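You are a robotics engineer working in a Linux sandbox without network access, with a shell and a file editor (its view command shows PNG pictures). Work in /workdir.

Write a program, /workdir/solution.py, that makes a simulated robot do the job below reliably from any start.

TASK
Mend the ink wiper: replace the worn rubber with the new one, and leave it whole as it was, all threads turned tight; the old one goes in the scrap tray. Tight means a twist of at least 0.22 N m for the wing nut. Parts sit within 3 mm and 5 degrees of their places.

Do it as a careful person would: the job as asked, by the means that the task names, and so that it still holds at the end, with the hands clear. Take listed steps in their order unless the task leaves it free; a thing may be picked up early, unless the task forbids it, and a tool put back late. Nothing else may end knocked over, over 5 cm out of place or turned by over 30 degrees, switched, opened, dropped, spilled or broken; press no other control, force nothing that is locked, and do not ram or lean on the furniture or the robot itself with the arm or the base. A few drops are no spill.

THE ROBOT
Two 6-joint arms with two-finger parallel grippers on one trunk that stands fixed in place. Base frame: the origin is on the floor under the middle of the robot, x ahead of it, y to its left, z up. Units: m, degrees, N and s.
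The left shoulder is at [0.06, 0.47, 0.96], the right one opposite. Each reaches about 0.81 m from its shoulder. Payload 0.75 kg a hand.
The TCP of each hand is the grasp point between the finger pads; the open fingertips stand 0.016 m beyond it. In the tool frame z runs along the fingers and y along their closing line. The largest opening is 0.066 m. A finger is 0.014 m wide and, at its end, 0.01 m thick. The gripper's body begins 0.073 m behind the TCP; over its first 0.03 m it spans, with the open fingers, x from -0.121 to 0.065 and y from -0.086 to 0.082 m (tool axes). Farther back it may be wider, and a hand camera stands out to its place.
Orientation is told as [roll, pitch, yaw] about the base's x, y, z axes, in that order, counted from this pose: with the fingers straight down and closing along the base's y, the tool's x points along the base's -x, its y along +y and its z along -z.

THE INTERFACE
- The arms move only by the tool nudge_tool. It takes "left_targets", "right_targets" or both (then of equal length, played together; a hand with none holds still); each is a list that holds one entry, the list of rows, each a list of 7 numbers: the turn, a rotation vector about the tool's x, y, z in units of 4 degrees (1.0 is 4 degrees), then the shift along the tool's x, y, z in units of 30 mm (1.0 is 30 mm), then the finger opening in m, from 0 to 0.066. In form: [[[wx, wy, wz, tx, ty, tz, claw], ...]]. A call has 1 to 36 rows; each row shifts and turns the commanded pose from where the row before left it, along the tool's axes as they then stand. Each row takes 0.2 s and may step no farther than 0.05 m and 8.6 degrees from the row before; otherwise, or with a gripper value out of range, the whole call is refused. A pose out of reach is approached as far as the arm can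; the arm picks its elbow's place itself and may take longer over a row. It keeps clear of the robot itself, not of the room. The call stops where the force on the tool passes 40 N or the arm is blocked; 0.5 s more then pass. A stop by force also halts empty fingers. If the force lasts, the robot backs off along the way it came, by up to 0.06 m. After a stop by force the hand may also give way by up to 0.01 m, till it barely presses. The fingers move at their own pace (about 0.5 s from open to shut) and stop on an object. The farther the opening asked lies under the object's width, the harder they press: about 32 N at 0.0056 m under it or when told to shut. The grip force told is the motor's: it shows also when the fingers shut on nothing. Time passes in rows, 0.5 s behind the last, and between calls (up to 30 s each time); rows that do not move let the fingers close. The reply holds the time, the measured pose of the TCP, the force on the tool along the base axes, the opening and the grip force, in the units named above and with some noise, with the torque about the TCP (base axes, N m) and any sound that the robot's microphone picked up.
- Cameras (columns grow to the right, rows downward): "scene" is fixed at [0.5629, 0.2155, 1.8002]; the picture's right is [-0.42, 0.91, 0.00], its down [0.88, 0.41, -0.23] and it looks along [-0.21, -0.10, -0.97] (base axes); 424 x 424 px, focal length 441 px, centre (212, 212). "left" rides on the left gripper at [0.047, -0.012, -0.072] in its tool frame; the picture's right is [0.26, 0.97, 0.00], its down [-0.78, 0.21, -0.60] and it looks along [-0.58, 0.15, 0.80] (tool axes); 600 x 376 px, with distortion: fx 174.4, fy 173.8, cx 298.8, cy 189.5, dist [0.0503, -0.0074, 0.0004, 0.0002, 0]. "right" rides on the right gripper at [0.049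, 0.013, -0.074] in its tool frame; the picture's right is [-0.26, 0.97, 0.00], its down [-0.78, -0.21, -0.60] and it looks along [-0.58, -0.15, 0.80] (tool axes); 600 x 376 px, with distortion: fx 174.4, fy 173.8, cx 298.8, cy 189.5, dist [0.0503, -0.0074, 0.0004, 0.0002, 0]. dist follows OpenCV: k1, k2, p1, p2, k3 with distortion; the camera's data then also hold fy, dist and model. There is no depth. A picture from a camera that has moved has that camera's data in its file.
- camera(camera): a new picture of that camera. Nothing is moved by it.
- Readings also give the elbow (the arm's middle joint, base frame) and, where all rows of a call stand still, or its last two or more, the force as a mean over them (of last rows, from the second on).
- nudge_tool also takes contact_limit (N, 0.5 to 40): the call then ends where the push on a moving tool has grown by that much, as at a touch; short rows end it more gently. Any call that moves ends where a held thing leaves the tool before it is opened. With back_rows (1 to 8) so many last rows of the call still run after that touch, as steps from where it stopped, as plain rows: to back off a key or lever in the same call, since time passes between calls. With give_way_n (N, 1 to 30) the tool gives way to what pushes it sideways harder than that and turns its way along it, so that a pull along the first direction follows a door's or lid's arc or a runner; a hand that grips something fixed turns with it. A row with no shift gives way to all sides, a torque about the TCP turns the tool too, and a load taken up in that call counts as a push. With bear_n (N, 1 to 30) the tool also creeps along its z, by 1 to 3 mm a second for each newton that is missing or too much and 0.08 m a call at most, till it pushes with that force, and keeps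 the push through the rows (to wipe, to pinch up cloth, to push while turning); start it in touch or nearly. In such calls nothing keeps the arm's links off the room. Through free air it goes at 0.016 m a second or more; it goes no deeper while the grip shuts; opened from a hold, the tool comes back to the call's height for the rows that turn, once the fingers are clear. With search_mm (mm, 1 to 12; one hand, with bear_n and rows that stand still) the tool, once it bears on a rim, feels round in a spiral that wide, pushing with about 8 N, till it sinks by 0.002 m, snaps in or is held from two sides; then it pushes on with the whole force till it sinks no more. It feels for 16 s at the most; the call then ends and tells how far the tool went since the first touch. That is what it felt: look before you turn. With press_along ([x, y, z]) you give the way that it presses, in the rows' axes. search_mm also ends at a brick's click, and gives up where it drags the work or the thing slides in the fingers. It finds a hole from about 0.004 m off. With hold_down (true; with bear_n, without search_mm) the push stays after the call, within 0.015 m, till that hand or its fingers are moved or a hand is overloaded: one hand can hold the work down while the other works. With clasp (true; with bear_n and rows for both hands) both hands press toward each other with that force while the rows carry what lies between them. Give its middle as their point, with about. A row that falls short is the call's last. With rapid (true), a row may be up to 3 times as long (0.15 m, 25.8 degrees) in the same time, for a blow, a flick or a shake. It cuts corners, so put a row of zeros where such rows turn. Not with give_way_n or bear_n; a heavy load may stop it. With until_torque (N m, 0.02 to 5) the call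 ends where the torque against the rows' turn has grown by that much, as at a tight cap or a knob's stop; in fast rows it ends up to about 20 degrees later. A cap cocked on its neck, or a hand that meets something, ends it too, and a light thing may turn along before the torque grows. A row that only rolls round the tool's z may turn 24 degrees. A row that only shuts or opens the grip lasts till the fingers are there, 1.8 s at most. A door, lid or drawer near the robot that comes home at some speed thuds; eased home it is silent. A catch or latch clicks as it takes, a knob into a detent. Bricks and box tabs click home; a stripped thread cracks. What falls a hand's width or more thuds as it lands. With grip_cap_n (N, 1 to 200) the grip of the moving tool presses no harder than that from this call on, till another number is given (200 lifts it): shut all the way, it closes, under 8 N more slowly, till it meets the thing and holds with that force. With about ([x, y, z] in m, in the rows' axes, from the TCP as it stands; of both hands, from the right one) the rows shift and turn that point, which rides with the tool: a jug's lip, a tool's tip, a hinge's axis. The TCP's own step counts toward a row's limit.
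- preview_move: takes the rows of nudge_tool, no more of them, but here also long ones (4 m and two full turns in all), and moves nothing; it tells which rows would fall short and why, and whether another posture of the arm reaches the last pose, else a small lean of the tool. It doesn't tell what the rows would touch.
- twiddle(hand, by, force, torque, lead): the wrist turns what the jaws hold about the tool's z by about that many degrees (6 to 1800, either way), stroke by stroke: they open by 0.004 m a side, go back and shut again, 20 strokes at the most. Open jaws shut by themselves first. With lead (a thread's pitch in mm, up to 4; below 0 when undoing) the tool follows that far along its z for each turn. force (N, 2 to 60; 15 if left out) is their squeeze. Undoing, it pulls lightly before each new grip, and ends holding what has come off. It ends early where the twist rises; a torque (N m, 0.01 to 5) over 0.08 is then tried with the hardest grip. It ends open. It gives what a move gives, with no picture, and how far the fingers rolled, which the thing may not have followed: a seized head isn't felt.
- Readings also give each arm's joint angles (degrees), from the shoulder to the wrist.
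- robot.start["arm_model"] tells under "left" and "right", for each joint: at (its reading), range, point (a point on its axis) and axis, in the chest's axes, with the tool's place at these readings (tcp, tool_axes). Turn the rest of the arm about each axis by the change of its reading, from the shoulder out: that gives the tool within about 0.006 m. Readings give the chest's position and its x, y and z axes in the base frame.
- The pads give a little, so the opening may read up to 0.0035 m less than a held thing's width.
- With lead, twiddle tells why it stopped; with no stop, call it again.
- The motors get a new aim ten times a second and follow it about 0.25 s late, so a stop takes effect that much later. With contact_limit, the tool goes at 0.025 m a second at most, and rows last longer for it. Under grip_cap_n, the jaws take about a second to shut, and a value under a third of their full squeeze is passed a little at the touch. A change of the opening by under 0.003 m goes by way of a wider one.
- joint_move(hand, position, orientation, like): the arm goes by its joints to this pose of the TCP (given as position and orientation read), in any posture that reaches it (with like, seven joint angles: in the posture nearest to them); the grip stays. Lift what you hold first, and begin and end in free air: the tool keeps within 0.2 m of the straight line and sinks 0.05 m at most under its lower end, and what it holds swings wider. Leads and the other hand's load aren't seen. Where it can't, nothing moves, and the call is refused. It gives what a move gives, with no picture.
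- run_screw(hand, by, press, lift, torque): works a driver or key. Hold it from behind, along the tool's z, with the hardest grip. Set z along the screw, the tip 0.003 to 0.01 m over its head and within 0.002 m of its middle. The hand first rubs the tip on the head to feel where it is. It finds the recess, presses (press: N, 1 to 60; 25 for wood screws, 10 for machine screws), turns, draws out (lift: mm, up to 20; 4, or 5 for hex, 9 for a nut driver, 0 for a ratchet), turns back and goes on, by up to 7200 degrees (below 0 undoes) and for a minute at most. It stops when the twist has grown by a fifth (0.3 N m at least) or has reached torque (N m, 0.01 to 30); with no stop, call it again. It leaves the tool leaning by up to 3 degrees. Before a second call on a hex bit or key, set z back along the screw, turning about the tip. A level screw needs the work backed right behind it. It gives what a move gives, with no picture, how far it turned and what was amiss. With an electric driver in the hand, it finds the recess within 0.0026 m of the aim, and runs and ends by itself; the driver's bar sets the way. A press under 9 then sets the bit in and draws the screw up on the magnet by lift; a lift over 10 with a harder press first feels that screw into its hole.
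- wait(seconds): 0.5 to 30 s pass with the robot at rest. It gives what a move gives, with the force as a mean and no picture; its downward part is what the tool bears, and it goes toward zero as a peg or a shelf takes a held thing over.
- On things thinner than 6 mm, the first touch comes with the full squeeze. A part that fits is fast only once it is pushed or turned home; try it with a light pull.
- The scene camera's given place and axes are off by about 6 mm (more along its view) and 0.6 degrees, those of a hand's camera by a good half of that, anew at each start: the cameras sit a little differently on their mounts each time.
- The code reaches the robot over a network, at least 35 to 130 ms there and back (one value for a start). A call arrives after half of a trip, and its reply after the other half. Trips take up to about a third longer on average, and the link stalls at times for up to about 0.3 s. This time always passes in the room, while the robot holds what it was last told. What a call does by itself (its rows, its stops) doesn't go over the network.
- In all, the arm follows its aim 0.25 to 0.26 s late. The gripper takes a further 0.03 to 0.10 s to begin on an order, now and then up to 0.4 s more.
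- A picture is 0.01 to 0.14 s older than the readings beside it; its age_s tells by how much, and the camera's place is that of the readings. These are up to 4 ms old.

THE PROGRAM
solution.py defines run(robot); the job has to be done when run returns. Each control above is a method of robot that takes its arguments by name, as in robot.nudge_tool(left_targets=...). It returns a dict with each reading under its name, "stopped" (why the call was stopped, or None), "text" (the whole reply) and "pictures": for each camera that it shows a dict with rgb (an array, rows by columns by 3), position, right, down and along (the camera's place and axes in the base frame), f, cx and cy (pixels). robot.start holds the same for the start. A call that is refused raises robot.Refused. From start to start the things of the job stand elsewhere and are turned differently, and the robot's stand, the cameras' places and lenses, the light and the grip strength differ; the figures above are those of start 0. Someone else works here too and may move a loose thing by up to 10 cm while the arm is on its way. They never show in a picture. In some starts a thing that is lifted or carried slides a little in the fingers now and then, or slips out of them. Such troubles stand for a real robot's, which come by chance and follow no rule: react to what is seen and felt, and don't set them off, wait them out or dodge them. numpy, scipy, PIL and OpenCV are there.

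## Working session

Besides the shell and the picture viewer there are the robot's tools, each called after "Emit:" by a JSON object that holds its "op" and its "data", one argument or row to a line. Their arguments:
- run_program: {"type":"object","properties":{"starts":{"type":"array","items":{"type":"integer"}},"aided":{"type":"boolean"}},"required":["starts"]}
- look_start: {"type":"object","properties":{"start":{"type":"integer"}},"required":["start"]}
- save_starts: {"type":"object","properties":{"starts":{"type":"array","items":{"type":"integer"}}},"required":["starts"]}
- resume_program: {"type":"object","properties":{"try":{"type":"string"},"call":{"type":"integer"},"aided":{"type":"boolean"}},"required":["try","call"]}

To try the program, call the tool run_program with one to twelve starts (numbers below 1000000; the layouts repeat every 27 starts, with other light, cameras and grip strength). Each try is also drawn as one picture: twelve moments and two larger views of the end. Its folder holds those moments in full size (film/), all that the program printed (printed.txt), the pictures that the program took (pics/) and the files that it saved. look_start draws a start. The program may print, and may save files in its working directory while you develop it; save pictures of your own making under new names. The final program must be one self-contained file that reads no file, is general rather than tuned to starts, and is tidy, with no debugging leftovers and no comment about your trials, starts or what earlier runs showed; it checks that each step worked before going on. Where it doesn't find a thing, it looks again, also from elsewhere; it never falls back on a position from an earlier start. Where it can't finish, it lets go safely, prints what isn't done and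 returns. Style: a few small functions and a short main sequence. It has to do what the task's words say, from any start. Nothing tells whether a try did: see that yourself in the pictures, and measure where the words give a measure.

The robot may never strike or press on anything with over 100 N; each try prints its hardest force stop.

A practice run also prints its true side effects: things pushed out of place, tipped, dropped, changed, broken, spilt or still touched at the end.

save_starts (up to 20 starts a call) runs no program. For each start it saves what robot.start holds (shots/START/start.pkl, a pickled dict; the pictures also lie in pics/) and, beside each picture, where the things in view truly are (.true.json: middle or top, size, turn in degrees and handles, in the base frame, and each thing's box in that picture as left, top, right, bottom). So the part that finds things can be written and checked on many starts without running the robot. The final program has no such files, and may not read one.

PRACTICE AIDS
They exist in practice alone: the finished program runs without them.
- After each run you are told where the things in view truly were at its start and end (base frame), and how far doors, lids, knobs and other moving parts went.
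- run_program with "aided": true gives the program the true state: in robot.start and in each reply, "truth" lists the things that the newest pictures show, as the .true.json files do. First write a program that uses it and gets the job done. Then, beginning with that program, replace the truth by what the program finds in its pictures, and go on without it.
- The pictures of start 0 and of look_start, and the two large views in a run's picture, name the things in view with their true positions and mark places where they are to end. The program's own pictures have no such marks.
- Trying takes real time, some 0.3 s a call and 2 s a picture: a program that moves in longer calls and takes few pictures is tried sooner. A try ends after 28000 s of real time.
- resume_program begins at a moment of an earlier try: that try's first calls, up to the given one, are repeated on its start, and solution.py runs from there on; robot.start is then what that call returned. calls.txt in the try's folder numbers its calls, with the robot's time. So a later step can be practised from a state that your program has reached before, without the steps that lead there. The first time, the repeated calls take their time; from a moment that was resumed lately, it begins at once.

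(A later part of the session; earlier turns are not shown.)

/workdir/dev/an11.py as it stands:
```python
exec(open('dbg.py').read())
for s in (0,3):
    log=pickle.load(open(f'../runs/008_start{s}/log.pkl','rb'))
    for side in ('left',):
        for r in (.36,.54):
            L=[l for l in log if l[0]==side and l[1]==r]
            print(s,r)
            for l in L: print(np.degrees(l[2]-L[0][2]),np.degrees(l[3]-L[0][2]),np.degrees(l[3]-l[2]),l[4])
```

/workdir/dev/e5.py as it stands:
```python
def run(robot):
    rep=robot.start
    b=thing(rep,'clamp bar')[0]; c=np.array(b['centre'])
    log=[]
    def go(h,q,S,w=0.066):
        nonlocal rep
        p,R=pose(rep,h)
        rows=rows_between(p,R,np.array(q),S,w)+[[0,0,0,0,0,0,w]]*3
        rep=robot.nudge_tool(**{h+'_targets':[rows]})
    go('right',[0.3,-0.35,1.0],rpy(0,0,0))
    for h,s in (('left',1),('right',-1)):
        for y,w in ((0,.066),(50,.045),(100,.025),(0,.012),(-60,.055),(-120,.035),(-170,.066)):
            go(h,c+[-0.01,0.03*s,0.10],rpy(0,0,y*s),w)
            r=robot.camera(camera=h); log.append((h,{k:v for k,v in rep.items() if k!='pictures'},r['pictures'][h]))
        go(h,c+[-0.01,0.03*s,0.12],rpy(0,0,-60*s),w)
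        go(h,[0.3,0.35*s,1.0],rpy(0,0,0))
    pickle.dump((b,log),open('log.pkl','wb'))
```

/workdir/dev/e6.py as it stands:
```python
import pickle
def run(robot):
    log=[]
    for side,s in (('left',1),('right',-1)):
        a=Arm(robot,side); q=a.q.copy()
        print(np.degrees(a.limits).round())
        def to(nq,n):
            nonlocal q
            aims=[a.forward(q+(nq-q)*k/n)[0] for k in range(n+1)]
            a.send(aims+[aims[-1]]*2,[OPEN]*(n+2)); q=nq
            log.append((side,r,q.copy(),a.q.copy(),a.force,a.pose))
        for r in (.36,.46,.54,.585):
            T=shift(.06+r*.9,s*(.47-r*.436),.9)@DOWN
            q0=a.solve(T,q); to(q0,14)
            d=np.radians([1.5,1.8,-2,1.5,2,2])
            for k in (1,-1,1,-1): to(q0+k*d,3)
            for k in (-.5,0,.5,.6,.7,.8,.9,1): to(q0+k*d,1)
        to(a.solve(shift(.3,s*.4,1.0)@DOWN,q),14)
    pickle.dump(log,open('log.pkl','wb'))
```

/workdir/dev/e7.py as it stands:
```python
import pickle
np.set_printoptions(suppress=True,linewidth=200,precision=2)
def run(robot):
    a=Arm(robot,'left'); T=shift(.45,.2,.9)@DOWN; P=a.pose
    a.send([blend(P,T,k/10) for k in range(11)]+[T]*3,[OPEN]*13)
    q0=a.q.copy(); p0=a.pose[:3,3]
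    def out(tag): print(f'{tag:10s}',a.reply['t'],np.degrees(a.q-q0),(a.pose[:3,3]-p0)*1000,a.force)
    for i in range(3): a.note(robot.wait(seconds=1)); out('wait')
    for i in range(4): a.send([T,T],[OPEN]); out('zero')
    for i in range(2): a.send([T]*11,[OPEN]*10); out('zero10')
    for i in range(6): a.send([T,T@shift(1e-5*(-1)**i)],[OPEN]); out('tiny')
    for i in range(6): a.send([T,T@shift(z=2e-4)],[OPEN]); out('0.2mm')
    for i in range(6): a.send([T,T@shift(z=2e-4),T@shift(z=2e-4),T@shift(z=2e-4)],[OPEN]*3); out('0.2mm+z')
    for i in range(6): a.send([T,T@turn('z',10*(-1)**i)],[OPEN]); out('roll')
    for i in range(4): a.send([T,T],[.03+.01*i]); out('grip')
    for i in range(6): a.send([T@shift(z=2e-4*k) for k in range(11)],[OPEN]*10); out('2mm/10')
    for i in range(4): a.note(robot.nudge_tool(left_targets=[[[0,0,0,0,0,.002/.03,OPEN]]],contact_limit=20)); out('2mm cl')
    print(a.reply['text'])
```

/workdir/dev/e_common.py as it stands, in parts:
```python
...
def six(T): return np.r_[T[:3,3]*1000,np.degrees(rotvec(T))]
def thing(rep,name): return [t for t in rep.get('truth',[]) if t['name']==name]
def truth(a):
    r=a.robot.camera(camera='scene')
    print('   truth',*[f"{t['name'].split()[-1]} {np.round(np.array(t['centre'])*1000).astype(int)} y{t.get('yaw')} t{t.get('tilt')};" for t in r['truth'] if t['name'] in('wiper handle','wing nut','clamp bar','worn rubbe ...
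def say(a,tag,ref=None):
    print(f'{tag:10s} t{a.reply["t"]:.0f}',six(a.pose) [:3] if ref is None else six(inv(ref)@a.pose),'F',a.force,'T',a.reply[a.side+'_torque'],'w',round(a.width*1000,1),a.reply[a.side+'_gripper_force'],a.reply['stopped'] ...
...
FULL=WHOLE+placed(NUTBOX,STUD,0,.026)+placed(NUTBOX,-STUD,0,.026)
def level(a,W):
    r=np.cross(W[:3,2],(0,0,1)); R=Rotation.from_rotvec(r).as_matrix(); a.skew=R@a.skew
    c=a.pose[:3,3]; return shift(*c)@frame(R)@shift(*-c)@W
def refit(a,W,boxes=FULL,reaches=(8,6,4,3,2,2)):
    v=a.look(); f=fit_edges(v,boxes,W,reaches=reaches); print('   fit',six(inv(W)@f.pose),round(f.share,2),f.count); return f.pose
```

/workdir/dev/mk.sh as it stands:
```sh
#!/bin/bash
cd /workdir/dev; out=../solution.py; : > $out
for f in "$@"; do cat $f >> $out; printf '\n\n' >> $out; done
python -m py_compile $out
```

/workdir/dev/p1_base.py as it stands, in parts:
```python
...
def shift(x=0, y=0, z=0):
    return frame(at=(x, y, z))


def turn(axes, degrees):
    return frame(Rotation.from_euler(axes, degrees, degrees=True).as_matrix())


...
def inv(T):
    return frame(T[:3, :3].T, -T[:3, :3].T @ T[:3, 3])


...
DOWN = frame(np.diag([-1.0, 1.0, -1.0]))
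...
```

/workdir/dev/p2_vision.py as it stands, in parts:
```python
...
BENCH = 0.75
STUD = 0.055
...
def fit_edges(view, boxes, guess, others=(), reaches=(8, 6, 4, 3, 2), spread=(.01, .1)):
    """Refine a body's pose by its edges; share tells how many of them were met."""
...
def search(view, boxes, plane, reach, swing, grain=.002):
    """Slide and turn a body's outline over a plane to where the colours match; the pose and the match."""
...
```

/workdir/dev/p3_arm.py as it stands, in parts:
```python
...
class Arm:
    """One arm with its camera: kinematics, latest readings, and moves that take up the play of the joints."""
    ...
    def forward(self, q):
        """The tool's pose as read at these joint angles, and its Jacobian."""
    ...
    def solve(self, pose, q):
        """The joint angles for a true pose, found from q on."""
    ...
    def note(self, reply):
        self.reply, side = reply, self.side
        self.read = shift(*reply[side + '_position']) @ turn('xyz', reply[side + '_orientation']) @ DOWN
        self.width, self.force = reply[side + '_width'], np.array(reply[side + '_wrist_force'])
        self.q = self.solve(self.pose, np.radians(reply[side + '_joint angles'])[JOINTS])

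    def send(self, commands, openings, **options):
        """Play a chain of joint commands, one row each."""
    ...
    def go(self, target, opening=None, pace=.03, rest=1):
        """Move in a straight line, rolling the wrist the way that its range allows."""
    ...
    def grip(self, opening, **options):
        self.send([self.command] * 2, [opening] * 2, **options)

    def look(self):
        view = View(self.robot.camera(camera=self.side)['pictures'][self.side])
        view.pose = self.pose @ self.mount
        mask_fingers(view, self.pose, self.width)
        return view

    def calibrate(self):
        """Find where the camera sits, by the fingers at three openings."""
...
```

```bash
cd /workdir; head -22 runs/010_start3/printed.txt | cut -c1-220; ls runs/010_start3/pics
```

```text
True
[373.48  18.22 755.61  -5.87   0.7  -72.58]
[ 0.    0.    0.    4.03 -3.77  0.  ]
above      t12 [ 0.13  0.97  5.08 -0.43 -0.11 -0.04] F [ 6.7 -8.  -2.2] T [0.13, 0.08, -0.02] w 50.0 0.1 
   fit [-0.47  5.06  1.06  0.43  0.34  1.29] 0.95 417
above      t14 [ 0.06  0.72 -0.43  0.02  0.06 -0.04] F [ 0.4 -0.5  3. ] T [0.08, 0.13, -0.01] w 50.0 0.0 
   fit [ 0.34  0.4  -0.25  0.2   0.05  0.24] 0.95 376
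down       t15 [-1.71  0.52 -0.92  0.02 -0.26 -0.38] F [0.7 0.3 3.2] T [0.09, 0.14, -0.01] w 50.0 0.2 
down       t15 [-0.07  0.26  1.46 -0.    0.05 -0.09] F [ 1.9 -0.9  1.9] T [0.12, 0.1, -0.02] w 50.0 0.0 
down       t16 [ 0.1   0.49  0.76 -0.11  0.06  0.01] F [ 1.6 -0.5  2. ] T [0.12, 0.05, -0.02] w 50.0 0.0 
down       t17 [ 0.5   0.68  1.16 -0.11  0.06  0.01] F [ 0.2 -0.6  2.7] T [0.14, 0.04, -0.05] w 50.0 0.1 
   fit [ 0.04  0.15 -0.23  0.43 -0.13  0.16] 0.93 325
down       t18 [ 0.29  0.4   0.69 -0.14 -0.01  0.19] F [ 1.4 -1.5  2.3] T [0.07, 0.12, -0.01] w 50.0 0.1 
down       t19 [ 0.56  0.22  1.28  0.07 -0.12 -0.01] F [ 1.5 -0.2  2.5] T [0.14, 0.07, -0.04] w 50.0 0.1 
down       t20 [ 1.07 -0.09  1.57  0.06 -0.02  0.09] F [-4.   4.   1.9] T [0.1, 0.02, -0.01] w 50.0 0.0 
   fit [-0.34  0.65  0.05  0.34 -0.05  0.08] 0.91 298
trim       t21 [ 0.52 -0.44  1.59  0.13  0.31 -0.03] F [ 1.1 -1.9 -1.9] T [-0.05, -0.04, 0.01] w 50.0 0.1 
trim       t22 [-1.24  1.27  1.54 -0.37 -0.19 -0.11] F [ 0.9 -0.7 -3. ] T [-0.14, -0.07, 0.04] w 50.0 0.1 
   truth handle [406  33 767] y-75.0 t0; rubber [418 330 772] y-117.0 t0; bar [383  27 772] y-75.0 t0; nut [369  80 785] y-75.0 t0; nut [397 -26 785] y-75.0 t0; rubber [372  24 764] y-75.0 t0;
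relax      t23 [-1.24  1.28  1.44 -0.37 -0.19 -0.11] F [-0.4 -0.3  0. ] T [0.11, 0.13, -0.01] w 50.0 0.1 
shut       t24 [-1.34  0.93  1.34 -0.37 -0.19 -0.11] F [ 2.9 -3.5  1.4] T [0.31, 0.16, -0.01] w 32.6 30.0 
[49.91 39.62 81.65  4.52 58.13 66.77]
000_left.json
000_left.png
000_right.json
000_right.png
000_scene.json
000_scene.png
005_left.json
005_left.png
007_left.json
007_left.png
009_left.json
009_left.png
010_left.json
010_left.png
013_left.json
013_left.png
015_left.json
015_left.png
020_left.json
020_left.png
025_left.json
025_left.png
028_scene.json
028_scene.png
031_left.json
031_left.png
036_scene.json
036_scene.png
037_left.json
037_left.png
```

```bash
cd /workdir/dev; cat crop.py; P=../runs/010_start3/pics; python crop.py a.png 3 $P/025_left.png 200 70 400 220 $P/031_left.png 200 70 400 220 $P/037_left.png 200 70 400 220
```

```text
import sys,cv2,numpy as np
# crop.py out scale file x0 y0 x1 y1 [file x0 ...]
out,sc=sys.argv[1],float(sys.argv[2]); a=sys.argv[3:]; ims=[]
while a:
    f=a[0]; x0,y0,x1,y1=map(int,a[1:5]); a=a[5:]
    im=cv2.resize(cv2.imread(f)[y0:y1,x0:x1],None,fx=sc,fy=sc,interpolation=cv2.INTER_CUBIC)
    for x in range((x0+19)//20*20,x1,20): cv2.putText(im,str(x),(int((x-x0+.5)*sc),12),0,0.4,(0,255,255),1); cv2.line(im,(int((x-x0+.5)*sc),0),(int((x-x0+.5)*sc),6),(0,255,255))
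    for y in range((y0+19)//20*20,y1,20): cv2.putText(im,str(y),(8,int((y-y0+.5)*sc)),0,0.4,(0,255,255),1); cv2.line(im,(0,int((y-y0+.5)*sc)),(6,int((y-y0+.5)*sc)),(0,255,255))
    ims.append(im)
H=max(i.shape[0] for i in ims)
cv2.imwrite(out,np.hstack([cv2.copyMakeBorder(i,0,H-i.shape[0],0,4,0) for i in ims]))
```

View /workdir/dev/a.png

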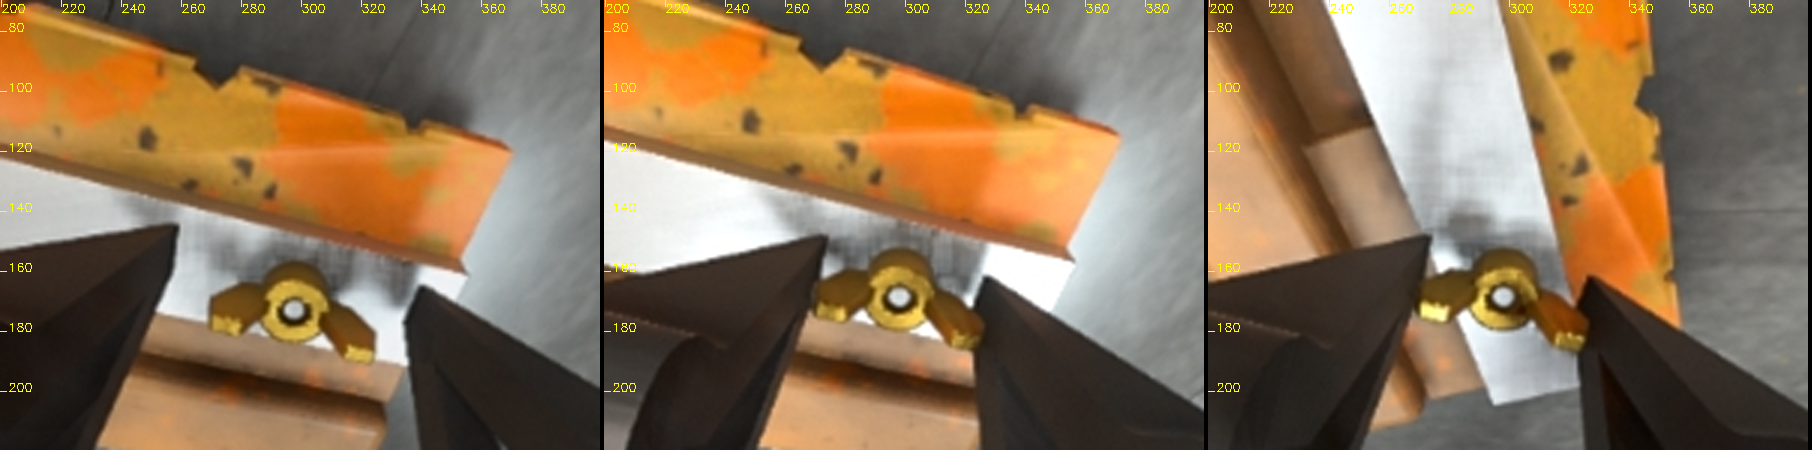

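```bash
cd /workdir/dev; cat > e9.py <<'EOF'
def rolls(q,a,b):
    n=int(abs(b-a)/23)+1
    return [np.r_[q[:5],np.radians(a+(b-a)*(i+1)/n)] for i in range(n)]
def run(robot):
    a=Arm(robot,'left'); b=Arm(robot,'right')
    b.go(shift(.3,-.35,1.0)@DOWN)
    t=thing(robot.start,'clamp bar')[0]; W=shift(*t['centre'][:2],BENCH)@turn('z',t['yaw'])
    a.go(W@shift(0,.03,.13)@turn('z',90)@DOWN); print(a.calibrate())
    v=a.look(); W,m=search(v,FULL,W,.04,8); W=fit_edges(v,FULL,W,reaches=(8,8,6,4,3,2,2)).pose; W=level(a,W)
    G=shift(-STUD,0,.026+.004+.016)@turn('z',90)@DOWN
    a.go(W@shift(z=.04)@G,.05); W=level(a,refit(a,W))
    for h in np.arange(.03,-.001,-.005):
        a.go(W@shift(z=h)@G,rest=0)
        if abs(h-.01)<1e-4: W=refit(a,W)
    a.send([a.q],[.05]); say(a,'relax',W@G)
    r=np.degrees(a.q[5])-180; a.send(rolls(a.command,r+180,r),[.05]*8)
    for k in range(18):
        q=a.command
        a.send([q]+rolls(q,r,r+180)+[np.r_[q[:5],np.radians(r+180)]],[0]*10); say(a,f'stroke{k}',W@G); truth(a)
        if k>7: a.look()
        q=a.command; a.send([q]+rolls(q,r+180,r),[.046]*9)
    truth(a); a.look()
EOF
./mk.sh p1_base.py p2_vision.py p2b_fingers.py p3_arm.py e_common.py e9.py
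```

```text
(no output)
```

Emit:
{"op": "run_program", "data": {
  "starts": [3],
  "aided": true
}}

```text
start 3: the program ran to its end; ended at 125 s after 87 calls; force stops 0; side effects: none; picture: runs/011_start3/film.png
truly, at the start (base frame, m): wiper handle middle [0.406, 0.033, 0.767], turned -75.0 degrees; new rubber middle [0.418, 0.33, 0.772], turned -117.0 degrees; clamp bar middle [0.383, 0.027, 0.772], turned -75.0 degrees; wing nut middle [0.369, 0.08, 0.785], turned -75.0 degrees; wing nut middle [0.397, -0.026, 0.785], turned -75.0 degrees; worn rubber middle [0.372, 0.024, 0.764], turned -75.0 degrees; tray top [0.43, -0.169, 0.754], turned -77.0 degrees; spares board middle [0.405, 0.332, 0.759], turned -85.0 degrees; scrap tray middle [0.43, -0.169, 0.765], turned -77.0 degrees; foam offcut middle [0.635, 0.344, 0.752]; flowered cloth middle [0.643, 0.411, 0.753]; cloth scrap middle [0.526, 0.508, 0.751]; rubber band middle [0.458, -0.331, 0.751], turned -90.0 degrees
truly, at the end (base frame, m): wiper handle middle [0.407, 0.032, 0.767], turned -76.0 degrees; new rubber middle [0.418, 0.33, 0.772], turned -117.0 degrees; clamp bar middle [0.384, 0.026, 0.772], turned -76.0 degrees; wing nut middle [0.371, 0.079, 0.791], turned -88.0 degrees; wing nut middle [0.398, -0.027, 0.785], turned -76.0 degrees; worn rubber middle [0.373, 0.023, 0.764], turned -76.0 degrees; tray top [0.43, -0.169, 0.754], turned -77.0 degrees; spares board middle [0.405, 0.332, 0.759], turned -85.0 degrees; scrap tray middle [0.43, -0.169, 0.765], turned -77.0 degrees; cardboard sheet middle [0.375, -0.49, 0.752], turned -90.0 degrees; rubber band middle [0.458, -0.331, 0.751], turned -90.0 degrees; masking tape wad middle [0.432, -0.465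, 0.758], turned -115.0 degrees; rubber band middle [0.48, -0.405, 0.754], turned -90.0 degrees; rubber band middle [0.482, -0.401, 0.752], turned -90.0 degrees; bottle cap middle [0.554, -0.503, 0.89], turned -162.0 degrees; rubber band middle [0.489, -0.4, 0.755], turned -90.0 degrees
] w 32.3 30.1 
   truth handle [407  31 767] y-75.0 t0; rubber [418 330 772] y-117.0 t0; bar [384  25 772] y-75.0 t0; nut [370  79 791] y96.0 t0; nut [398 -28 785] y-75.0 t0; rubber [373  22 764] y-75.0 t0;
stroke11   t87 [-0.76 -1.38 -1.17  0.48 -0.3   0.21] F [ 0.1 -0.7  3.1] T [0.29, 0.07, -0.07] w 32.5 30.6 
   truth handle [407  31 767] y-75.0 t0; rubber [418 330 772] y-117.0 t0; bar [384  25 772] y-75.0 t0; nut [370  79 791] y-86.0 t0; nut [398 -28 785] y-75.0 t0; rubber [373  22 764] y-75.0 t0;
stroke12   t92 [-1.29 -1.36 -1.17  0.61 -0.33 -0.38] F [ 1.  -1.1  2.4] T [0.19, 0.08, -0.01] w 32.4 30.1 
   truth handle [407  31 767] y-75.0 t0; rubber [418 330 772] y-117.0 t0; bar [384  25 772] y-75.0 t0; nut [371  79 792] y94.0 t1; nut [398 -28 785] y-75.0 t0; rubber [373  22 764] y-75.0 t0;
stroke13   t98 [-1.01 -1.26 -0.97  0.58 -0.3   0.21] F [ 1.2 -1.2  2.7] T [0.18, 0.07, -0.05] w 32.0 30.2 
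   truth handle [407  31 767] y-75.0 t0; rubber [418 330 772] y-117.0 t0; bar [384  25 772] y-75.0 t0; nut [371  79 792] y-87.0 t1; nut [398 -28 785] y-75.0 t0; rubber [373  22 764] y-75.0 t0;
stroke14   t104 [-1.33 -1.26 -0.97  0.69 -0.22 -0.09] F [-0.6  1.7  1.9] T [-0.11, -0.05, 0.0] w 32.3 30.2 
   truth handle [407  31 767] y-75.0 t0; rubber [418 330 772] y-117.0 t0; bar [384  25 772] y-75.0 t0; nut [371  79 792] y92.0 t1; nut [398 -28 785] y-75.0 t0; rubber [373  22 764] y-75.0 t0;
stroke15   t110 [-1.45 -1.2  -0.87  0.61 -0.23 -0.39] F [ 1.  -1.5  2. ] T [0.11, 0.1, -0.05] w 32.2 30.4 
   truth handle [407  31 767] y-75.0 t0; rubber [418 330 772] y-117.0 t0; bar [385  25 772] y-75.0 t0; nut [371  79 792] y-88.0 t1; nut [398 -28 785] y-75.0 t0; rubber [373  22 764] y-75.0 t0;
stroke16   t115 [-1.14 -0.88 -0.77  0.61 -0.13 -0.29] F [-1.8  3.   1.3] T [0.01, -0.02, 0.01] w 32.2 30.0 
   truth handle [407  32 767] y-75.0 t0; rubber [418 330 772] y-117.0 t0; bar [384  26 772] y-75.0 t0; nut [371  79 792] y92.0 t1; nut [398 -28 785] y-75.0 t0; rubber [373  23 764] y-75.0 t0;
stroke17   t121 [-1.9  -0.83 -0.77  0.58 -0.21  0.11] F [ 0.  -0.4  0.8] T [0.1, -0.01, -0.02] w 32.2 30.2 
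   truth handle [407  32 767] y-76.0 t0; rubber [418 330 772] y-117.0 t0; bar [384  26 772] y-76.0 t0; nut [371  79 792] y-89.0 t1; nut [398 -27 785] y-76.0 t0; rubber [373  23 764] y-76.0 t0;
   truth handle [407  32 767] y-76.0 t0; rubber [418 330 772] y-117.0 t0; bar [384  26 772] y-76.0 t0; nut [371  79 791] y-88.0 t0; nut [398 -27 785] y-76.0 t0; rubber [373  23 764] y-76.0 t0;
```

```bash
cd /workdir; sed -e 's/rubber [^;]*;//g' -e 's/bar [^;]*;//' runs/011_start3/printed.txt | head -30| cut -c1-170 
```

```text
True
   fit [-0.22  5.59  1.05  0.8   0.29  1.57] 0.95 363
   fit [ 0.03  0.5  -0.08  0.1   0.11  0.24] 0.93 324
relax      t20 [-1.08 -0.76  0.93  0.32 -0.03 -0.5 ] F [ 0.2 -1.1  0.8] T [0.13, 0.07, -0.06] w 50.0 0.0 
stroke0    t25 [ 0.73 -1.4   0.72  0.25 -0.09  0.5 ] F [ 2.8 -3.9  1.4] T [0.4, 0.15, -0.09] w 32.6 30.4 
   truth handle [407  31 767] y-75.0 t0;   nut [370  79 786] y103.0 t0; nut [398 -28 785] y-75.0 t0; 
stroke1    t30 [-0.69 -1.26  0.33  0.38 -0.31  0.11] F [ 3.6 -3.6  2. ] T [0.27, 0.1, -0.03] w 32.8 29.3 
   truth handle [407  31 767] y-75.0 t0;   nut [370  79 786] y-77.0 t0; nut [398 -28 785] y-75.0 t0; 
stroke2    t36 [ 0.04 -1.54  0.32  0.38 -0.3   0.21] F [-1.4  1.7  0.8] T [0.1, -0.11, -0.05] w 32.3 30.2 
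   truth handle [407  31 767] y-75.0 t0;   nut [370  78 787] y102.0 t0; nut [398 -28 785] y-75.0 t0; 
stroke3    t42 [-0.56 -1.32 -0.07  0.47 -0.2   0.21] F [-0.2  0.7  1.3] T [0.23, -0.04, -0.07] w 32.2 30.4 
   truth handle [407  31 767] y-75.0 t0;   nut [370  79 787] y-79.0 t0; nut [398 -28 785] y-75.0 t0; 
stroke4    t47 [-0.6  -1.23 -0.27  0.36 -0.29  0.51] F [ 1.8 -2.7  2.6] T [0.37, 0.13, -0.07] w 32.9 29.6 
   truth handle [407  31 767] y-75.0 t0;   nut [370  79 788] y100.0 t0; nut [398 -28 785] y-75.0 t0; 
stroke5    t53 [-0.19 -1.19 -0.07  0.48 -0.3   0.21] F [ 1.  -1.3  0.7] T [0.32, 0.06, -0.09] w 32.3 29.8 
   truth handle [407  31 767] y-75.0 t0;   nut [370  79 788] y-81.0 t0; nut [398 -28 785] y-75.0 t0; 
stroke6    t58 [-1.05 -0.85 -0.47  0.49 -0.22 -0.09] F [ 1.1 -0.8  2.3] T [0.26, 0.07, -0.06] w 32.4 29.8 
   truth handle [406  32 767] y-75.0 t0;   nut [370  79 789] y98.0 t0; nut [398 -27 785] y-75.0 t0; 
stroke7    t64 [-0.66 -1.04 -0.67  0.48 -0.3   0.21] F [-1.5  1.6  4. ] T [0.12, -0.04, -0.05] w 32.4 30.1 
   truth handle [407  32 767] y-75.0 t0;   nut [370  79 789] y-82.0 t0; nut [398 -27 785] y-75.0 t0; 
stroke8    t69 [-0.63 -1.13 -0.87  0.48 -0.3   0.21] F [ 0.4 -1.3  4.7] T [0.41, 0.1, -0.07] w 32.3 30.3 
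   truth handle [407  32 767] y-75.0 t0;   nut [370  79 790] y97.0 t0; nut [398 -27 785] y-75.0 t0; 
stroke9    t75 [-0.67 -1.04 -1.27  0.48 -0.21  0.11] F [-0.4  0.1  1.3] T [0.37, 0.09, -0.11] w 32.5 29.9 
   truth handle [407  32 767] y-75.0 t0;   nut [370  79 790] y-83.0 t0; nut [398 -28 785] y-75.0 t0; 
stroke10   t81 [-0.69 -1.26 -1.37  0.49 -0.21  0.01] F [-1.1  1.8  2.8] T [0.11, -0.09, -0.06] w 32.3 30.1 
   truth handle [407  31 767] y-75.0 t0;   nut [370  79 791] y96.0 t0; nut [398 -28 785] y-75.0 t0; 
stroke11   t87 [-0.76 -1.38 -1.17  0.48 -0.3   0.21] F [ 0.1 -0.7  3.1] T [0.29, 0.07, -0.07] w 32.5 30.6 
   truth handle [407  31 767] y-75.0 t0;   nut [370  79 791] y-86.0 t0; nut [398 -28 785] y-75.0 t0; 
stroke12   t92 [-1.29 -1.36 -1.17  0.61 -0.33 -0.38] F [ 1.  -1.1  2.4] T [0.19, 0.08, -0.01] w 32.4 30.1 
   truth handle [407  31 767] y-75.0 t0;   nut [371  79 792] y94.0 t1; nut [398 -28 785] y-75.0 t0; 
```

```bash
cd /workdir/dev; P=../runs/011_start3/pics; ls $P/*left.png | tail -12 | xargs -n1 basename | tr '\n' ' '; F=($(ls $P/*left.png | tail -11)); python crop.py a.png 4 ${F[0]} 250 130 350 210 ${F[8]} 250 130 350 210 ${F[10]} 250 130 350 210
```

```text
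019_left.png 060_left.png 065_left.png 070_left.png 075_left.png 080_left.png 085_left.png 090_left.png 095_left.png 099_left.png 103_left.png 106_left.png 
```

View /workdir/dev/a.png

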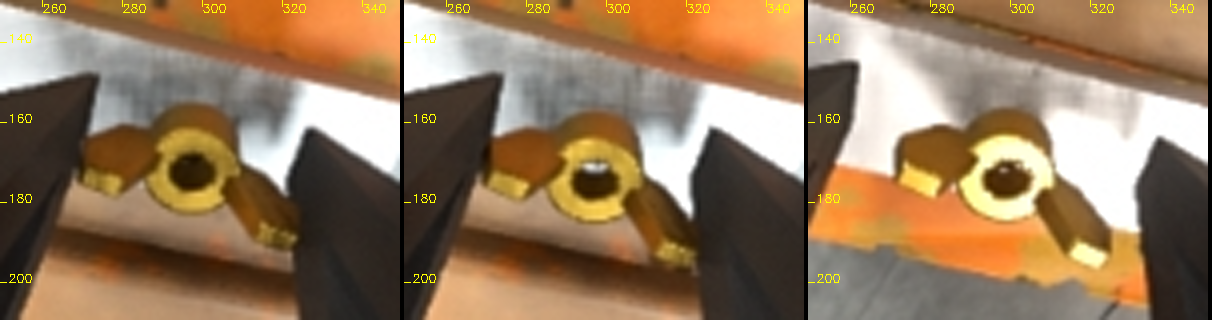

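```bash
cd /workdir/dev; tail -2 ../runs/011_start3/calls.txt; cat > e10.py <<'EOF'
def rolls(q,a,b):
    n=int(abs(b-a)/23)+1
    return [np.r_[q[:5],np.radians(a+(b-a)*(i+1)/n)] for i in range(n)]
def brief(a):
    r=a.robot.camera(camera='left')
    print('   truth',*[f"{t['name'].split()[-1]} {np.round(np.array(t['centre'])*1000).astype(int)} y{t.get('yaw')} t{t.get('tilt')};" for t in r['truth'] if t['name'] in('wiper handle','wing nut')])
    return r
def run(robot):
    st=pickle.load(open('/workdir/shots/3/start.pkl','rb')); now=robot.wait(seconds=.5); robot.start=st
    a=Arm(robot,'left'); a.note(now); a.command=a.q; a.opening=.046
    a.mount=shift(z=-.00146)@dict(pickle.load(open('/workdir/dev/mounts.pkl','rb')))[(3,'left')]
    a.skew=Rotation.from_rotvec([4.4,-4.3,0],degrees=True).as_matrix()
    r=np.degrees(a.q[5]); a.send(rolls(a.command,r,r+178),[.046]*8); r+=178
    W=shift(.384,.026,BENCH)@turn('z',-76); v=a.look(); W,m=search(v,FULL,W,.03,8); W=fit_edges(v,FULL,W,reaches=(8,8,6,4,3,2,2)).pose; W=level(a,W); W=refit(a,W)
    a.go(shift(z=.004)@a.pose); a.grip(0); G=inv(W)@a.pose; say(a,'grip',W@shift(-STUD,0,.046)@turn('z',90)@DOWN)
    a.go(W@shift(z=.02)@G,pace=.005); say(a,'up',W@G); brief(a)
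    W=refit(a,W)
    for h in np.arange(.015,-.0061,-.003):
        a.go(W@shift(z=h)@G,rest=0); say(a,'down',W@G)
    brief(a)
    for k in range(15):
        q=a.command
        a.send([q]+rolls(q,r,r-180),[0]*9,until_torque=.12); say(a,f'stroke{k}',W@G)
        if k%3==0 or k>9: brief(a)
        if a.reply['stopped']: break
        q=a.command; a.send([q]+rolls(q,r-180,r),[.046]*9)
    print(a.reply['text'])
    for k in range(10):
        q=a.command; a.send([q-np.radians([0,0,0,0,0,3])],[0]); say(a,'tight',W@G)
        if k%3==0: brief(a)
EOF
./mk.sh p1_base.py p2_vision.py p2b_fingers.py p3_arm.py e_common.py e10.py
```

```text
86 124.4 s camera
87 124.6 s camera
```

Emit:
{"op": "resume_program", "data": {
  "try": "011_start3",
  "call": 87,
  "aided": true
}}

```text
start 3: the program ran to its end; ended at 155 s after 36 calls; force stops 0; side effects: sq bar is still touched; sq nut0 is still touched; picture: runs/012_start3/film.png
truly, at the start (base frame, m): wiper handle middle [0.406, 0.033, 0.767], turned -75.0 degrees; new rubber middle [0.418, 0.33, 0.772], turned -117.0 degrees; clamp bar middle [0.383, 0.027, 0.772], turned -75.0 degrees; wing nut middle [0.369, 0.08, 0.785], turned -75.0 degrees; wing nut middle [0.397, -0.026, 0.785], turned -75.0 degrees; worn rubber middle [0.372, 0.024, 0.764], turned -75.0 degrees; tray top [0.43, -0.169, 0.754], turned -77.0 degrees; spares board middle [0.405, 0.332, 0.759], turned -85.0 degrees; scrap tray middle [0.43, -0.169, 0.765], turned -77.0 degrees; foam offcut middle [0.635, 0.344, 0.752]; flowered cloth middle [0.643, 0.411, 0.753]; cloth scrap middle [0.526, 0.508, 0.751]; rubber band middle [0.458, -0.331, 0.751], turned -90.0 degrees
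truly, at the end (base frame, m): wiper handle middle [0.423, 0.121, 0.767], turned 29.0 degrees; new rubber middle [0.414, 0.337, 0.772], turned -118.0 degrees; clamp bar middle [0.435, 0.1, 0.772], turned 29.0 degrees; wing nut middle [0.387, 0.074, 0.791], turned 156.0 degrees; wing nut middle [0.483, 0.128, 0.785], turned 29.0 degrees; worn rubber middle [0.44, 0.09, 0.764], turned 29.0 degrees; tray top [0.43, -0.169, 0.754], turned -77.0 degrees; scrap tray middle [0.43, -0.169, 0.765], turned -77.0 degrees; spares board middle [0.401, 0.341, 0.759], turned -87.0 degrees; cardboard sheet middle [0.375, -0.49, 0.752], turned -90.0 degrees; rubber band middle [0.458, -0.331, 0.751], turned -90.0 degrees; masking tape wad middle [0.432, -0.465, 0.758], turned -115.0 degrees; rubber band middle [0.48, -0.405, 0.754], turned -90.0 degrees; rubber band middle [0.482, -0.401, 0.752], turned -90.0 degrees; bottle cap middle [0.554, -0.503, 0.89], turned -162.0 degrees; rubber band middle [0.489, -0.4, 0.755], turned -90.0 degrees
1 -1.02  5.87  0.01  0.39 11.29] F [-2.8  2.  -0.2] T [0.03, -0.21, -0.06] w 2.9 29.8 stopped in row 4 (left hand): the torque grew by the amount asked; the commanded pose is now the measured one
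t: 145.9
left_position: [0.3659, 0.0781, 0.7954]
left_orientation: [-3.4, 3.8, 5.5]
left_wrist_force: [-2.8, 2.0, -0.2]
left_torque: [0.03, -0.21, -0.06]
left_width: 0.0029
left_gripper_force: 29.8
left_joint angles: [50.0, 40.1, 0.0, 81.4, 6.0, 57.9, 52.4]
left_elbow: [0.2109, 0.2889, 1.1514]
right_position: [0.2973, -0.351, 1.0019]
right_orientation: [0.8, -0.3, 0.1]
right_wrist_force: [0.8, -0.1, 0.0]
right_torque: [0.02, -0.02, -0.01]
right_width: 0.0657
right_gripper_force: 0.1
right_joint angles: [26.2, -16.9, 0.0, 119.0, 0.7, 77.3, 25.9]
right_elbow: [0.0314, -0.4814, 1.2653]
left joints allow a turn about the tool's z of: [220.0, -120.0]
chest position: [-0.0, -0.0001, 0.9599]
chest axes: [[1.0, 0.0, 0.0], [0.0, 1.0, 0.0], [0.0, 0.0, 1.0]]
stopped in row 4 (left hand): the torque grew by the amount asked; the commanded pose is now the measured one
tight      t147 [ 3.12 -1.13  5.86  0.11  0.39 12.89] F [ 1.6 -1.   1.2] T [0.3, 0.21, 0.08] w 2.9 29.4 
   truth handle [421 126 767] y30.0 t0; nut [386  78 791] y178.0 t0; nut [481 133 785] y30.0 t0;
tight      t148 [ 2.63 -0.87  5.86  0.15  0.37 15.59] F [ 1.6 -2.8  3.1] T [0.31, 0.12, 0.07] w 2.9 29.7 
tight      t149 [ 2.16 -0.7   5.85  0.17  0.47 18.49] F [ 0.1 -0.4  2.9] T [0.22, 0.05, 0.11] w 2.9 30.1 
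tight      t149 [ 1.97 -0.44  5.75  0.22  0.47 21.29] F [ 1.3 -1.1  3.7] T [0.24, 0.06, 0.11] w 2.9 29.8 
   truth handle [422 125 767] y30.0 t0; nut [386  77 791] y172.0 t0; nut [481 132 785] y30.0 t0;
tight      t150 [ 1.6  -0.24  5.74  0.18  0.46 24.09] F [ 0.4 -0.8  2.9] T [0.2, 0.05, 0.17] w 3.1 30.1 
tight      t151 [ 1.03 -0.1   5.94  0.25  0.41 27.2 ] F [0.9 1.  2.8] T [0.19, -0.02, 0.19] w 3.1 30.5 
tight      t152 [ 0.66  0.1   5.93  0.24  0.41 29.81] F [1.1 0.6 3.8] T [0.23, 0.03, 0.14] w 3.1 29.8 
   truth handle [423 123 767] y30.0 t0; nut [387  75 791] y165.0 t0; nut [482 130 785] y30.0 t0;
tight      t153 [ 0.13  0.47  5.92  0.21  0.44 32.91] F [-0.8  1.2  1.8] T [0.1, -0.1, 0.2] w 3.1 30.1 
tight      t154 [-0.49  0.8   5.92  0.21  0.41 36.22] F [-0.9  2.7  0.9] T [0.1, -0.05, 0.16] w 3.1 30.2 
tight      t155 [-0.53  0.89  6.12  0.16  0.3  38.93] F [0.6 0.8 0.4] T [0.16, 0.03, 0.12] w 3.1 29.5 
   truth handle [423 121 767] y29.0 t0; nut [387  74 791] y156.0 t0; nut [483 128 785] y29.0 t0;
```

```bash
cd /workdir; cat runs/012*/printed.txt | grep -v '^right\|^chest\|^left_' | head -48| cut -c1-190 
```

```text
   fit [ 0.03  0.02  0.04 -0.    0.01 -0.  ] 0.92 298
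grip       t130 [-0.51  0.36 -1.53  0.1   0.44  2.02] F [-0.3 -0.2 -0.5] T [-0.1, -0.12, 0.02] w 32.8 30.0 
up         t132 [  1.24   1.14 -17.39  -0.2    0.2   -0.01] F [-1.1 -1.1 -4.7] T [-0.12, -0.08, 0.02] w 32.8 30.3 
   truth handle [407  32 767] y-76.0 t0; nut [370  81 809] y-85.0 t0; nut [398 -27 785] y-76.0 t0;
   fit [-0.24 -0.66 -0.16 -0.3   0.09  0.03] 0.86 288
down       t133 [ -0.07  -1.27 -18.78   0.28  -0.31   0.04] F [-4.2  5.6  1.6] T [0.11, 0.11, -0.02] w 32.8 29.7 
down       t134 [ -0.87  -1.28 -13.19   0.37  -0.1    0.13] F [ 0.2 -1.   2.7] T [0.14, 0.1, 0.0] w 32.8 30.4 
down       t135 [-1.02  0.05 -8.79  0.27 -0.2   0.13] F [ 1.2 -1.1  2.1] T [0.04, 0.16, -0.02] w 32.8 30.2 
down       t136 [ 0.22  0.97 -4.88 -0.22 -0.11 -0.07] F [-4.6  6.3  0.9] T [-0.13, -0.1, -0.01] w 32.8 29.7 
down       t136 [ 0.23  0.15 -2.37 -0.12  0.09 -0.08] F [-4.5  4.8  1.8] T [0.14, 0.1, -0.02] w 32.8 30.1 
down       t137 [-0.41 -1.29 -0.38  0.18 -0.11 -0.07] F [-1.9  2.4  4.6] T [-0.2, -0.13, -0.02] w 32.3 30.0 
down       t138 [-0.57 -1.45 -0.18  0.28 -0.11 -0.07] F [-0.1  0.  12.1] T [0.18, 0.1, -0.06] w 32.3 29.8 
down       t139 [-0.64 -1.57  0.01  0.46 -0.2   0.23] F [-0.3  0.9 19.6] T [0.2, 0.09, -0.02] w 32.3 30.1 
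   truth handle [407  31 767] y-76.0 t0; nut [370  79 791] y-88.0 t0; nut [398 -28 785] y-76.0 t0;
stroke0    t142 [  0.25  -1.82   1.33   0.32  -1.09 178.31] F [-3.4  4.6 14.3] T [-0.02, -0.07, 0.01] w 32.3 29.4 
   truth handle [407  31 767] y-76.0 t0; nut [371  79 791] y93.0 t0; nut [398 -28 785] y-76.0 t0;
stroke1    t146 [ 3.51 -1.02  5.87  0.01  0.39 11.29] F [-2.8  2.  -0.2] T [0.03, -0.21, -0.06] w 2.9 29.8 stopped in row 4 (left hand): the torque grew by the amount asked; the commanded po
t: 145.9
left joints allow a turn about the tool's z of: [220.0, -120.0]
stopped in row 4 (left hand): the torque grew by the amount asked; the commanded pose is now the measured one
tight      t147 [ 3.12 -1.13  5.86  0.11  0.39 12.89] F [ 1.6 -1.   1.2] T [0.3, 0.21, 0.08] w 2.9 29.4 
   truth handle [421 126 767] y30.0 t0; nut [386  78 791] y178.0 t0; nut [481 133 785] y30.0 t0;
tight      t148 [ 2.63 -0.87  5.86  0.15  0.37 15.59] F [ 1.6 -2.8  3.1] T [0.31, 0.12, 0.07] w 2.9 29.7 
tight      t149 [ 2.16 -0.7   5.85  0.17  0.47 18.49] F [ 0.1 -0.4  2.9] T [0.22, 0.05, 0.11] w 2.9 30.1 
tight      t149 [ 1.97 -0.44  5.75  0.22  0.47 21.29] F [ 1.3 -1.1  3.7] T [0.24, 0.06, 0.11] w 2.9 29.8 
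   truth handle [422 125 767] y30.0 t0; nut [386  77 791] y172.0 t0; nut [481 132 785] y30.0 t0;
tight      t150 [ 1.6  -0.24  5.74  0.18  0.46 24.09] F [ 0.4 -0.8  2.9] T [0.2, 0.05, 0.17] w 3.1 30.1 
tight      t151 [ 1.03 -0.1   5.94  0.25  0.41 27.2 ] F [0.9 1.  2.8] T [0.19, -0.02, 0.19] w 3.1 30.5 
tight      t152 [ 0.66  0.1   5.93  0.24  0.41 29.81] F [1.1 0.6 3.8] T [0.23, 0.03, 0.14] w 3.1 29.8 
   truth handle [423 123 767] y30.0 t0; nut [387  75 791] y165.0 t0; nut [482 130 785] y30.0 t0;
tight      t153 [ 0.13  0.47  5.92  0.21  0.44 32.91] F [-0.8  1.2  1.8] T [0.1, -0.1, 0.2] w 3.1 30.1 
tight      t154 [-0.49  0.8   5.92  0.21  0.41 36.22] F [-0.9  2.7  0.9] T [0.1, -0.05, 0.16] w 3.1 30.2 
tight      t155 [-0.53  0.89  6.12  0.16  0.3  38.93] F [0.6 0.8 0.4] T [0.16, 0.03, 0.12] w 3.1 29.5 
   truth handle [423 121 767] y29.0 t0; nut [387  74 791] y156.0 t0; nut [483 128 785] y29.0 t0;
```

```bash
cd /workdir; for d in runs/008* runs/007* runs/009* runs/01*; do echo $d $(stat -c %y $d | cut -c12-19) $(stat -c %y $d/pics/000_scene.png 2>/dev/null| cut -c12-19) $(stat -c %y $d/calls.txt | cut -c12-19) $(stat -c %y $d/film.png | cut -c12-19) $(tail -1 $d/calls.txt); done; stat -c '%y %n' dev/e6.py dev/e7.py dev/e5.py dev/an11.py; ls runs/012_start3; ls runs/012_start3/pics | tr '\n' ' '
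```

```text
runs/008_start0 10:45:30 00:00:00 00:00:00 00:00:00 106 166.4 s nudge_tool
runs/008_start1 10:45:26 00:00:00 00:00:00 00:00:00 106 162.1 s nudge_tool
runs/008_start3 10:45:34 00:00:00 00:00:00 00:00:00 106 169.9 s nudge_tool
runs/007_start1 10:37:14 00:00:00 00:00:00 00:00:00 33 56.8 s nudge_tool
runs/007_start14 10:37:30 00:00:00 00:00:00 00:00:00 33 56.5 s nudge_tool
runs/007_start16 10:37:08 00:00:00 00:00:00 00:00:00 33 59.2 s nudge_tool
runs/007_start3 10:37:13 00:00:00 00:00:00 00:00:00 33 59.4 s nudge_tool
runs/007_start4 10:37:06 00:00:00 00:00:00 00:00:00 33 58.2 s nudge_tool
runs/009_start14 10:47:45 00:00:00 00:00:00 00:00:00 48 59.6 s nudge_tool
runs/010_start3 10:53:35 00:00:00 00:00:00 00:00:00 33 28.9 s camera
runs/011_start3 10:58:24 00:00:00 00:00:00 00:00:00 87 124.6 s camera
runs/012_start3 11:04:55 00:00:00 00:00:00 123 154.8 s camera
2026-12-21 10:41:43.678457556 +0000 dev/e6.py
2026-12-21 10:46:09.950445735 +0000 dev/e7.py
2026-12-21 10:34:52.598475805 +0000 dev/e5.py
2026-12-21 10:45:52.634446503 +0000 dev/an11.py
calls.txt
film
film.png
pics
printed.txt
solution.py
109_left.json 109_left.png 112_left.json 112_left.png 113_left.json 113_left.png 118_left.json 118_left.png 119_left.json 119_left.png 129_left.json 129_left.png 131_left.json 131_left.png 136_left.json 136_left.png 140_left.json 140_left.png 144_left.json 144_left.png 149_left.json 149_left.png 
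```

```bash
cd /workdir/dev; python - <<'EOF'
s=open('e_common.py').read()
s+='''
LOG=open('log.txt','w'); _print=print
def print(*a): _print(*a,file=LOG,flush=True)
def tr(a,names=('wiper handle','wing nut')):
    return ' '.join(f"{t['name'].split()[-1]}{np.round(np.array(t['centre'])*1000).astype(int)}y{t.get('yaw'):.0f}t{t.get('tilt')}" for t in a.reply.get('truth',[]) if t['name'] in names)
def rolls(q,a,b):
    n=int(abs(b-a)/23)+1
    return [np.r_[q[:5],np.radians(a+(b-a)*(i+1)/n)] for i in range(n)]
'''
open('e_common.py','w').write(s)
EOF
cat > e11.py <<'EOF'
def run(robot):
    a=Arm(robot,'left'); b=Arm(robot,'right')
    b.go(shift(.3,-.35,1.0)@DOWN)
    t=thing(robot.start,'clamp bar')[0]; W=shift(*t['centre'][:2],BENCH)@turn('z',t['yaw'])
    depth={-75:0,-113:.006,-35:.012}.get(t['yaw'],.018)
    a.go(W@shift(0,.03,.13)@turn('z',90)@DOWN); print(a.calibrate())
    v=a.look(); W,m=search(v,FULL,W,.04,8); W=fit_edges(v,FULL,W,reaches=(8,8,6,4,3,2,2)).pose; W=level(a,W)
    G=shift(-STUD,0,.026+.006+.016)@turn('z',90)@DOWN
    a.go(W@shift(z=.04)@G,.05); W=level(a,refit(a,W))
    for h in np.arange(.03,-.001,-.005):
        a.go(W@shift(z=h)@G,rest=0)
        if abs(h-.01)<1e-4: W=refit(a,W)
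    a.send([a.q],[.05]); a.grip(0); P=a.pose; r0=a.q[5]
    def out(tag): print(tag,f'roll {np.degrees(a.q[5]-r0):.1f} lead {np.degrees(a.command[5]-a.q[5]):.2f}',six(inv(P)@a.pose)[:3],a.force,a.reply['left_torque'][2],round(a.width*1000,1),tr(a)[:80],[l for l in a.reply['text'].split('\\n') if 'sound' in l])
    for d in [2]*6+[10]*3+[-10]*2:
        a.send([a.command+np.radians([0,0,0,0,0,d])],[0]); out('undo')
    down=np.linalg.solve(a.forward(a.q)[1],[0,0,-1,0,0,0])
    for k in range(int(depth/.003+.5)):
        a.send([a.command+down*.003],[0]); out('press')
    for d in [-5]*2+[-3]*14:
        a.send([a.command+np.radians([0,0,0,0,0,d])],[0]); out('do')
    a.send([a.q],[0]); out('relax'); a.grip(.05); out('open'); a.look(); a.grip(.05); out('open')
EOF
./mk.sh p1_base.py p2_vision.py p2b_fingers.py p3_arm.py e_common.py e11.py
```

```text
(no output)
```

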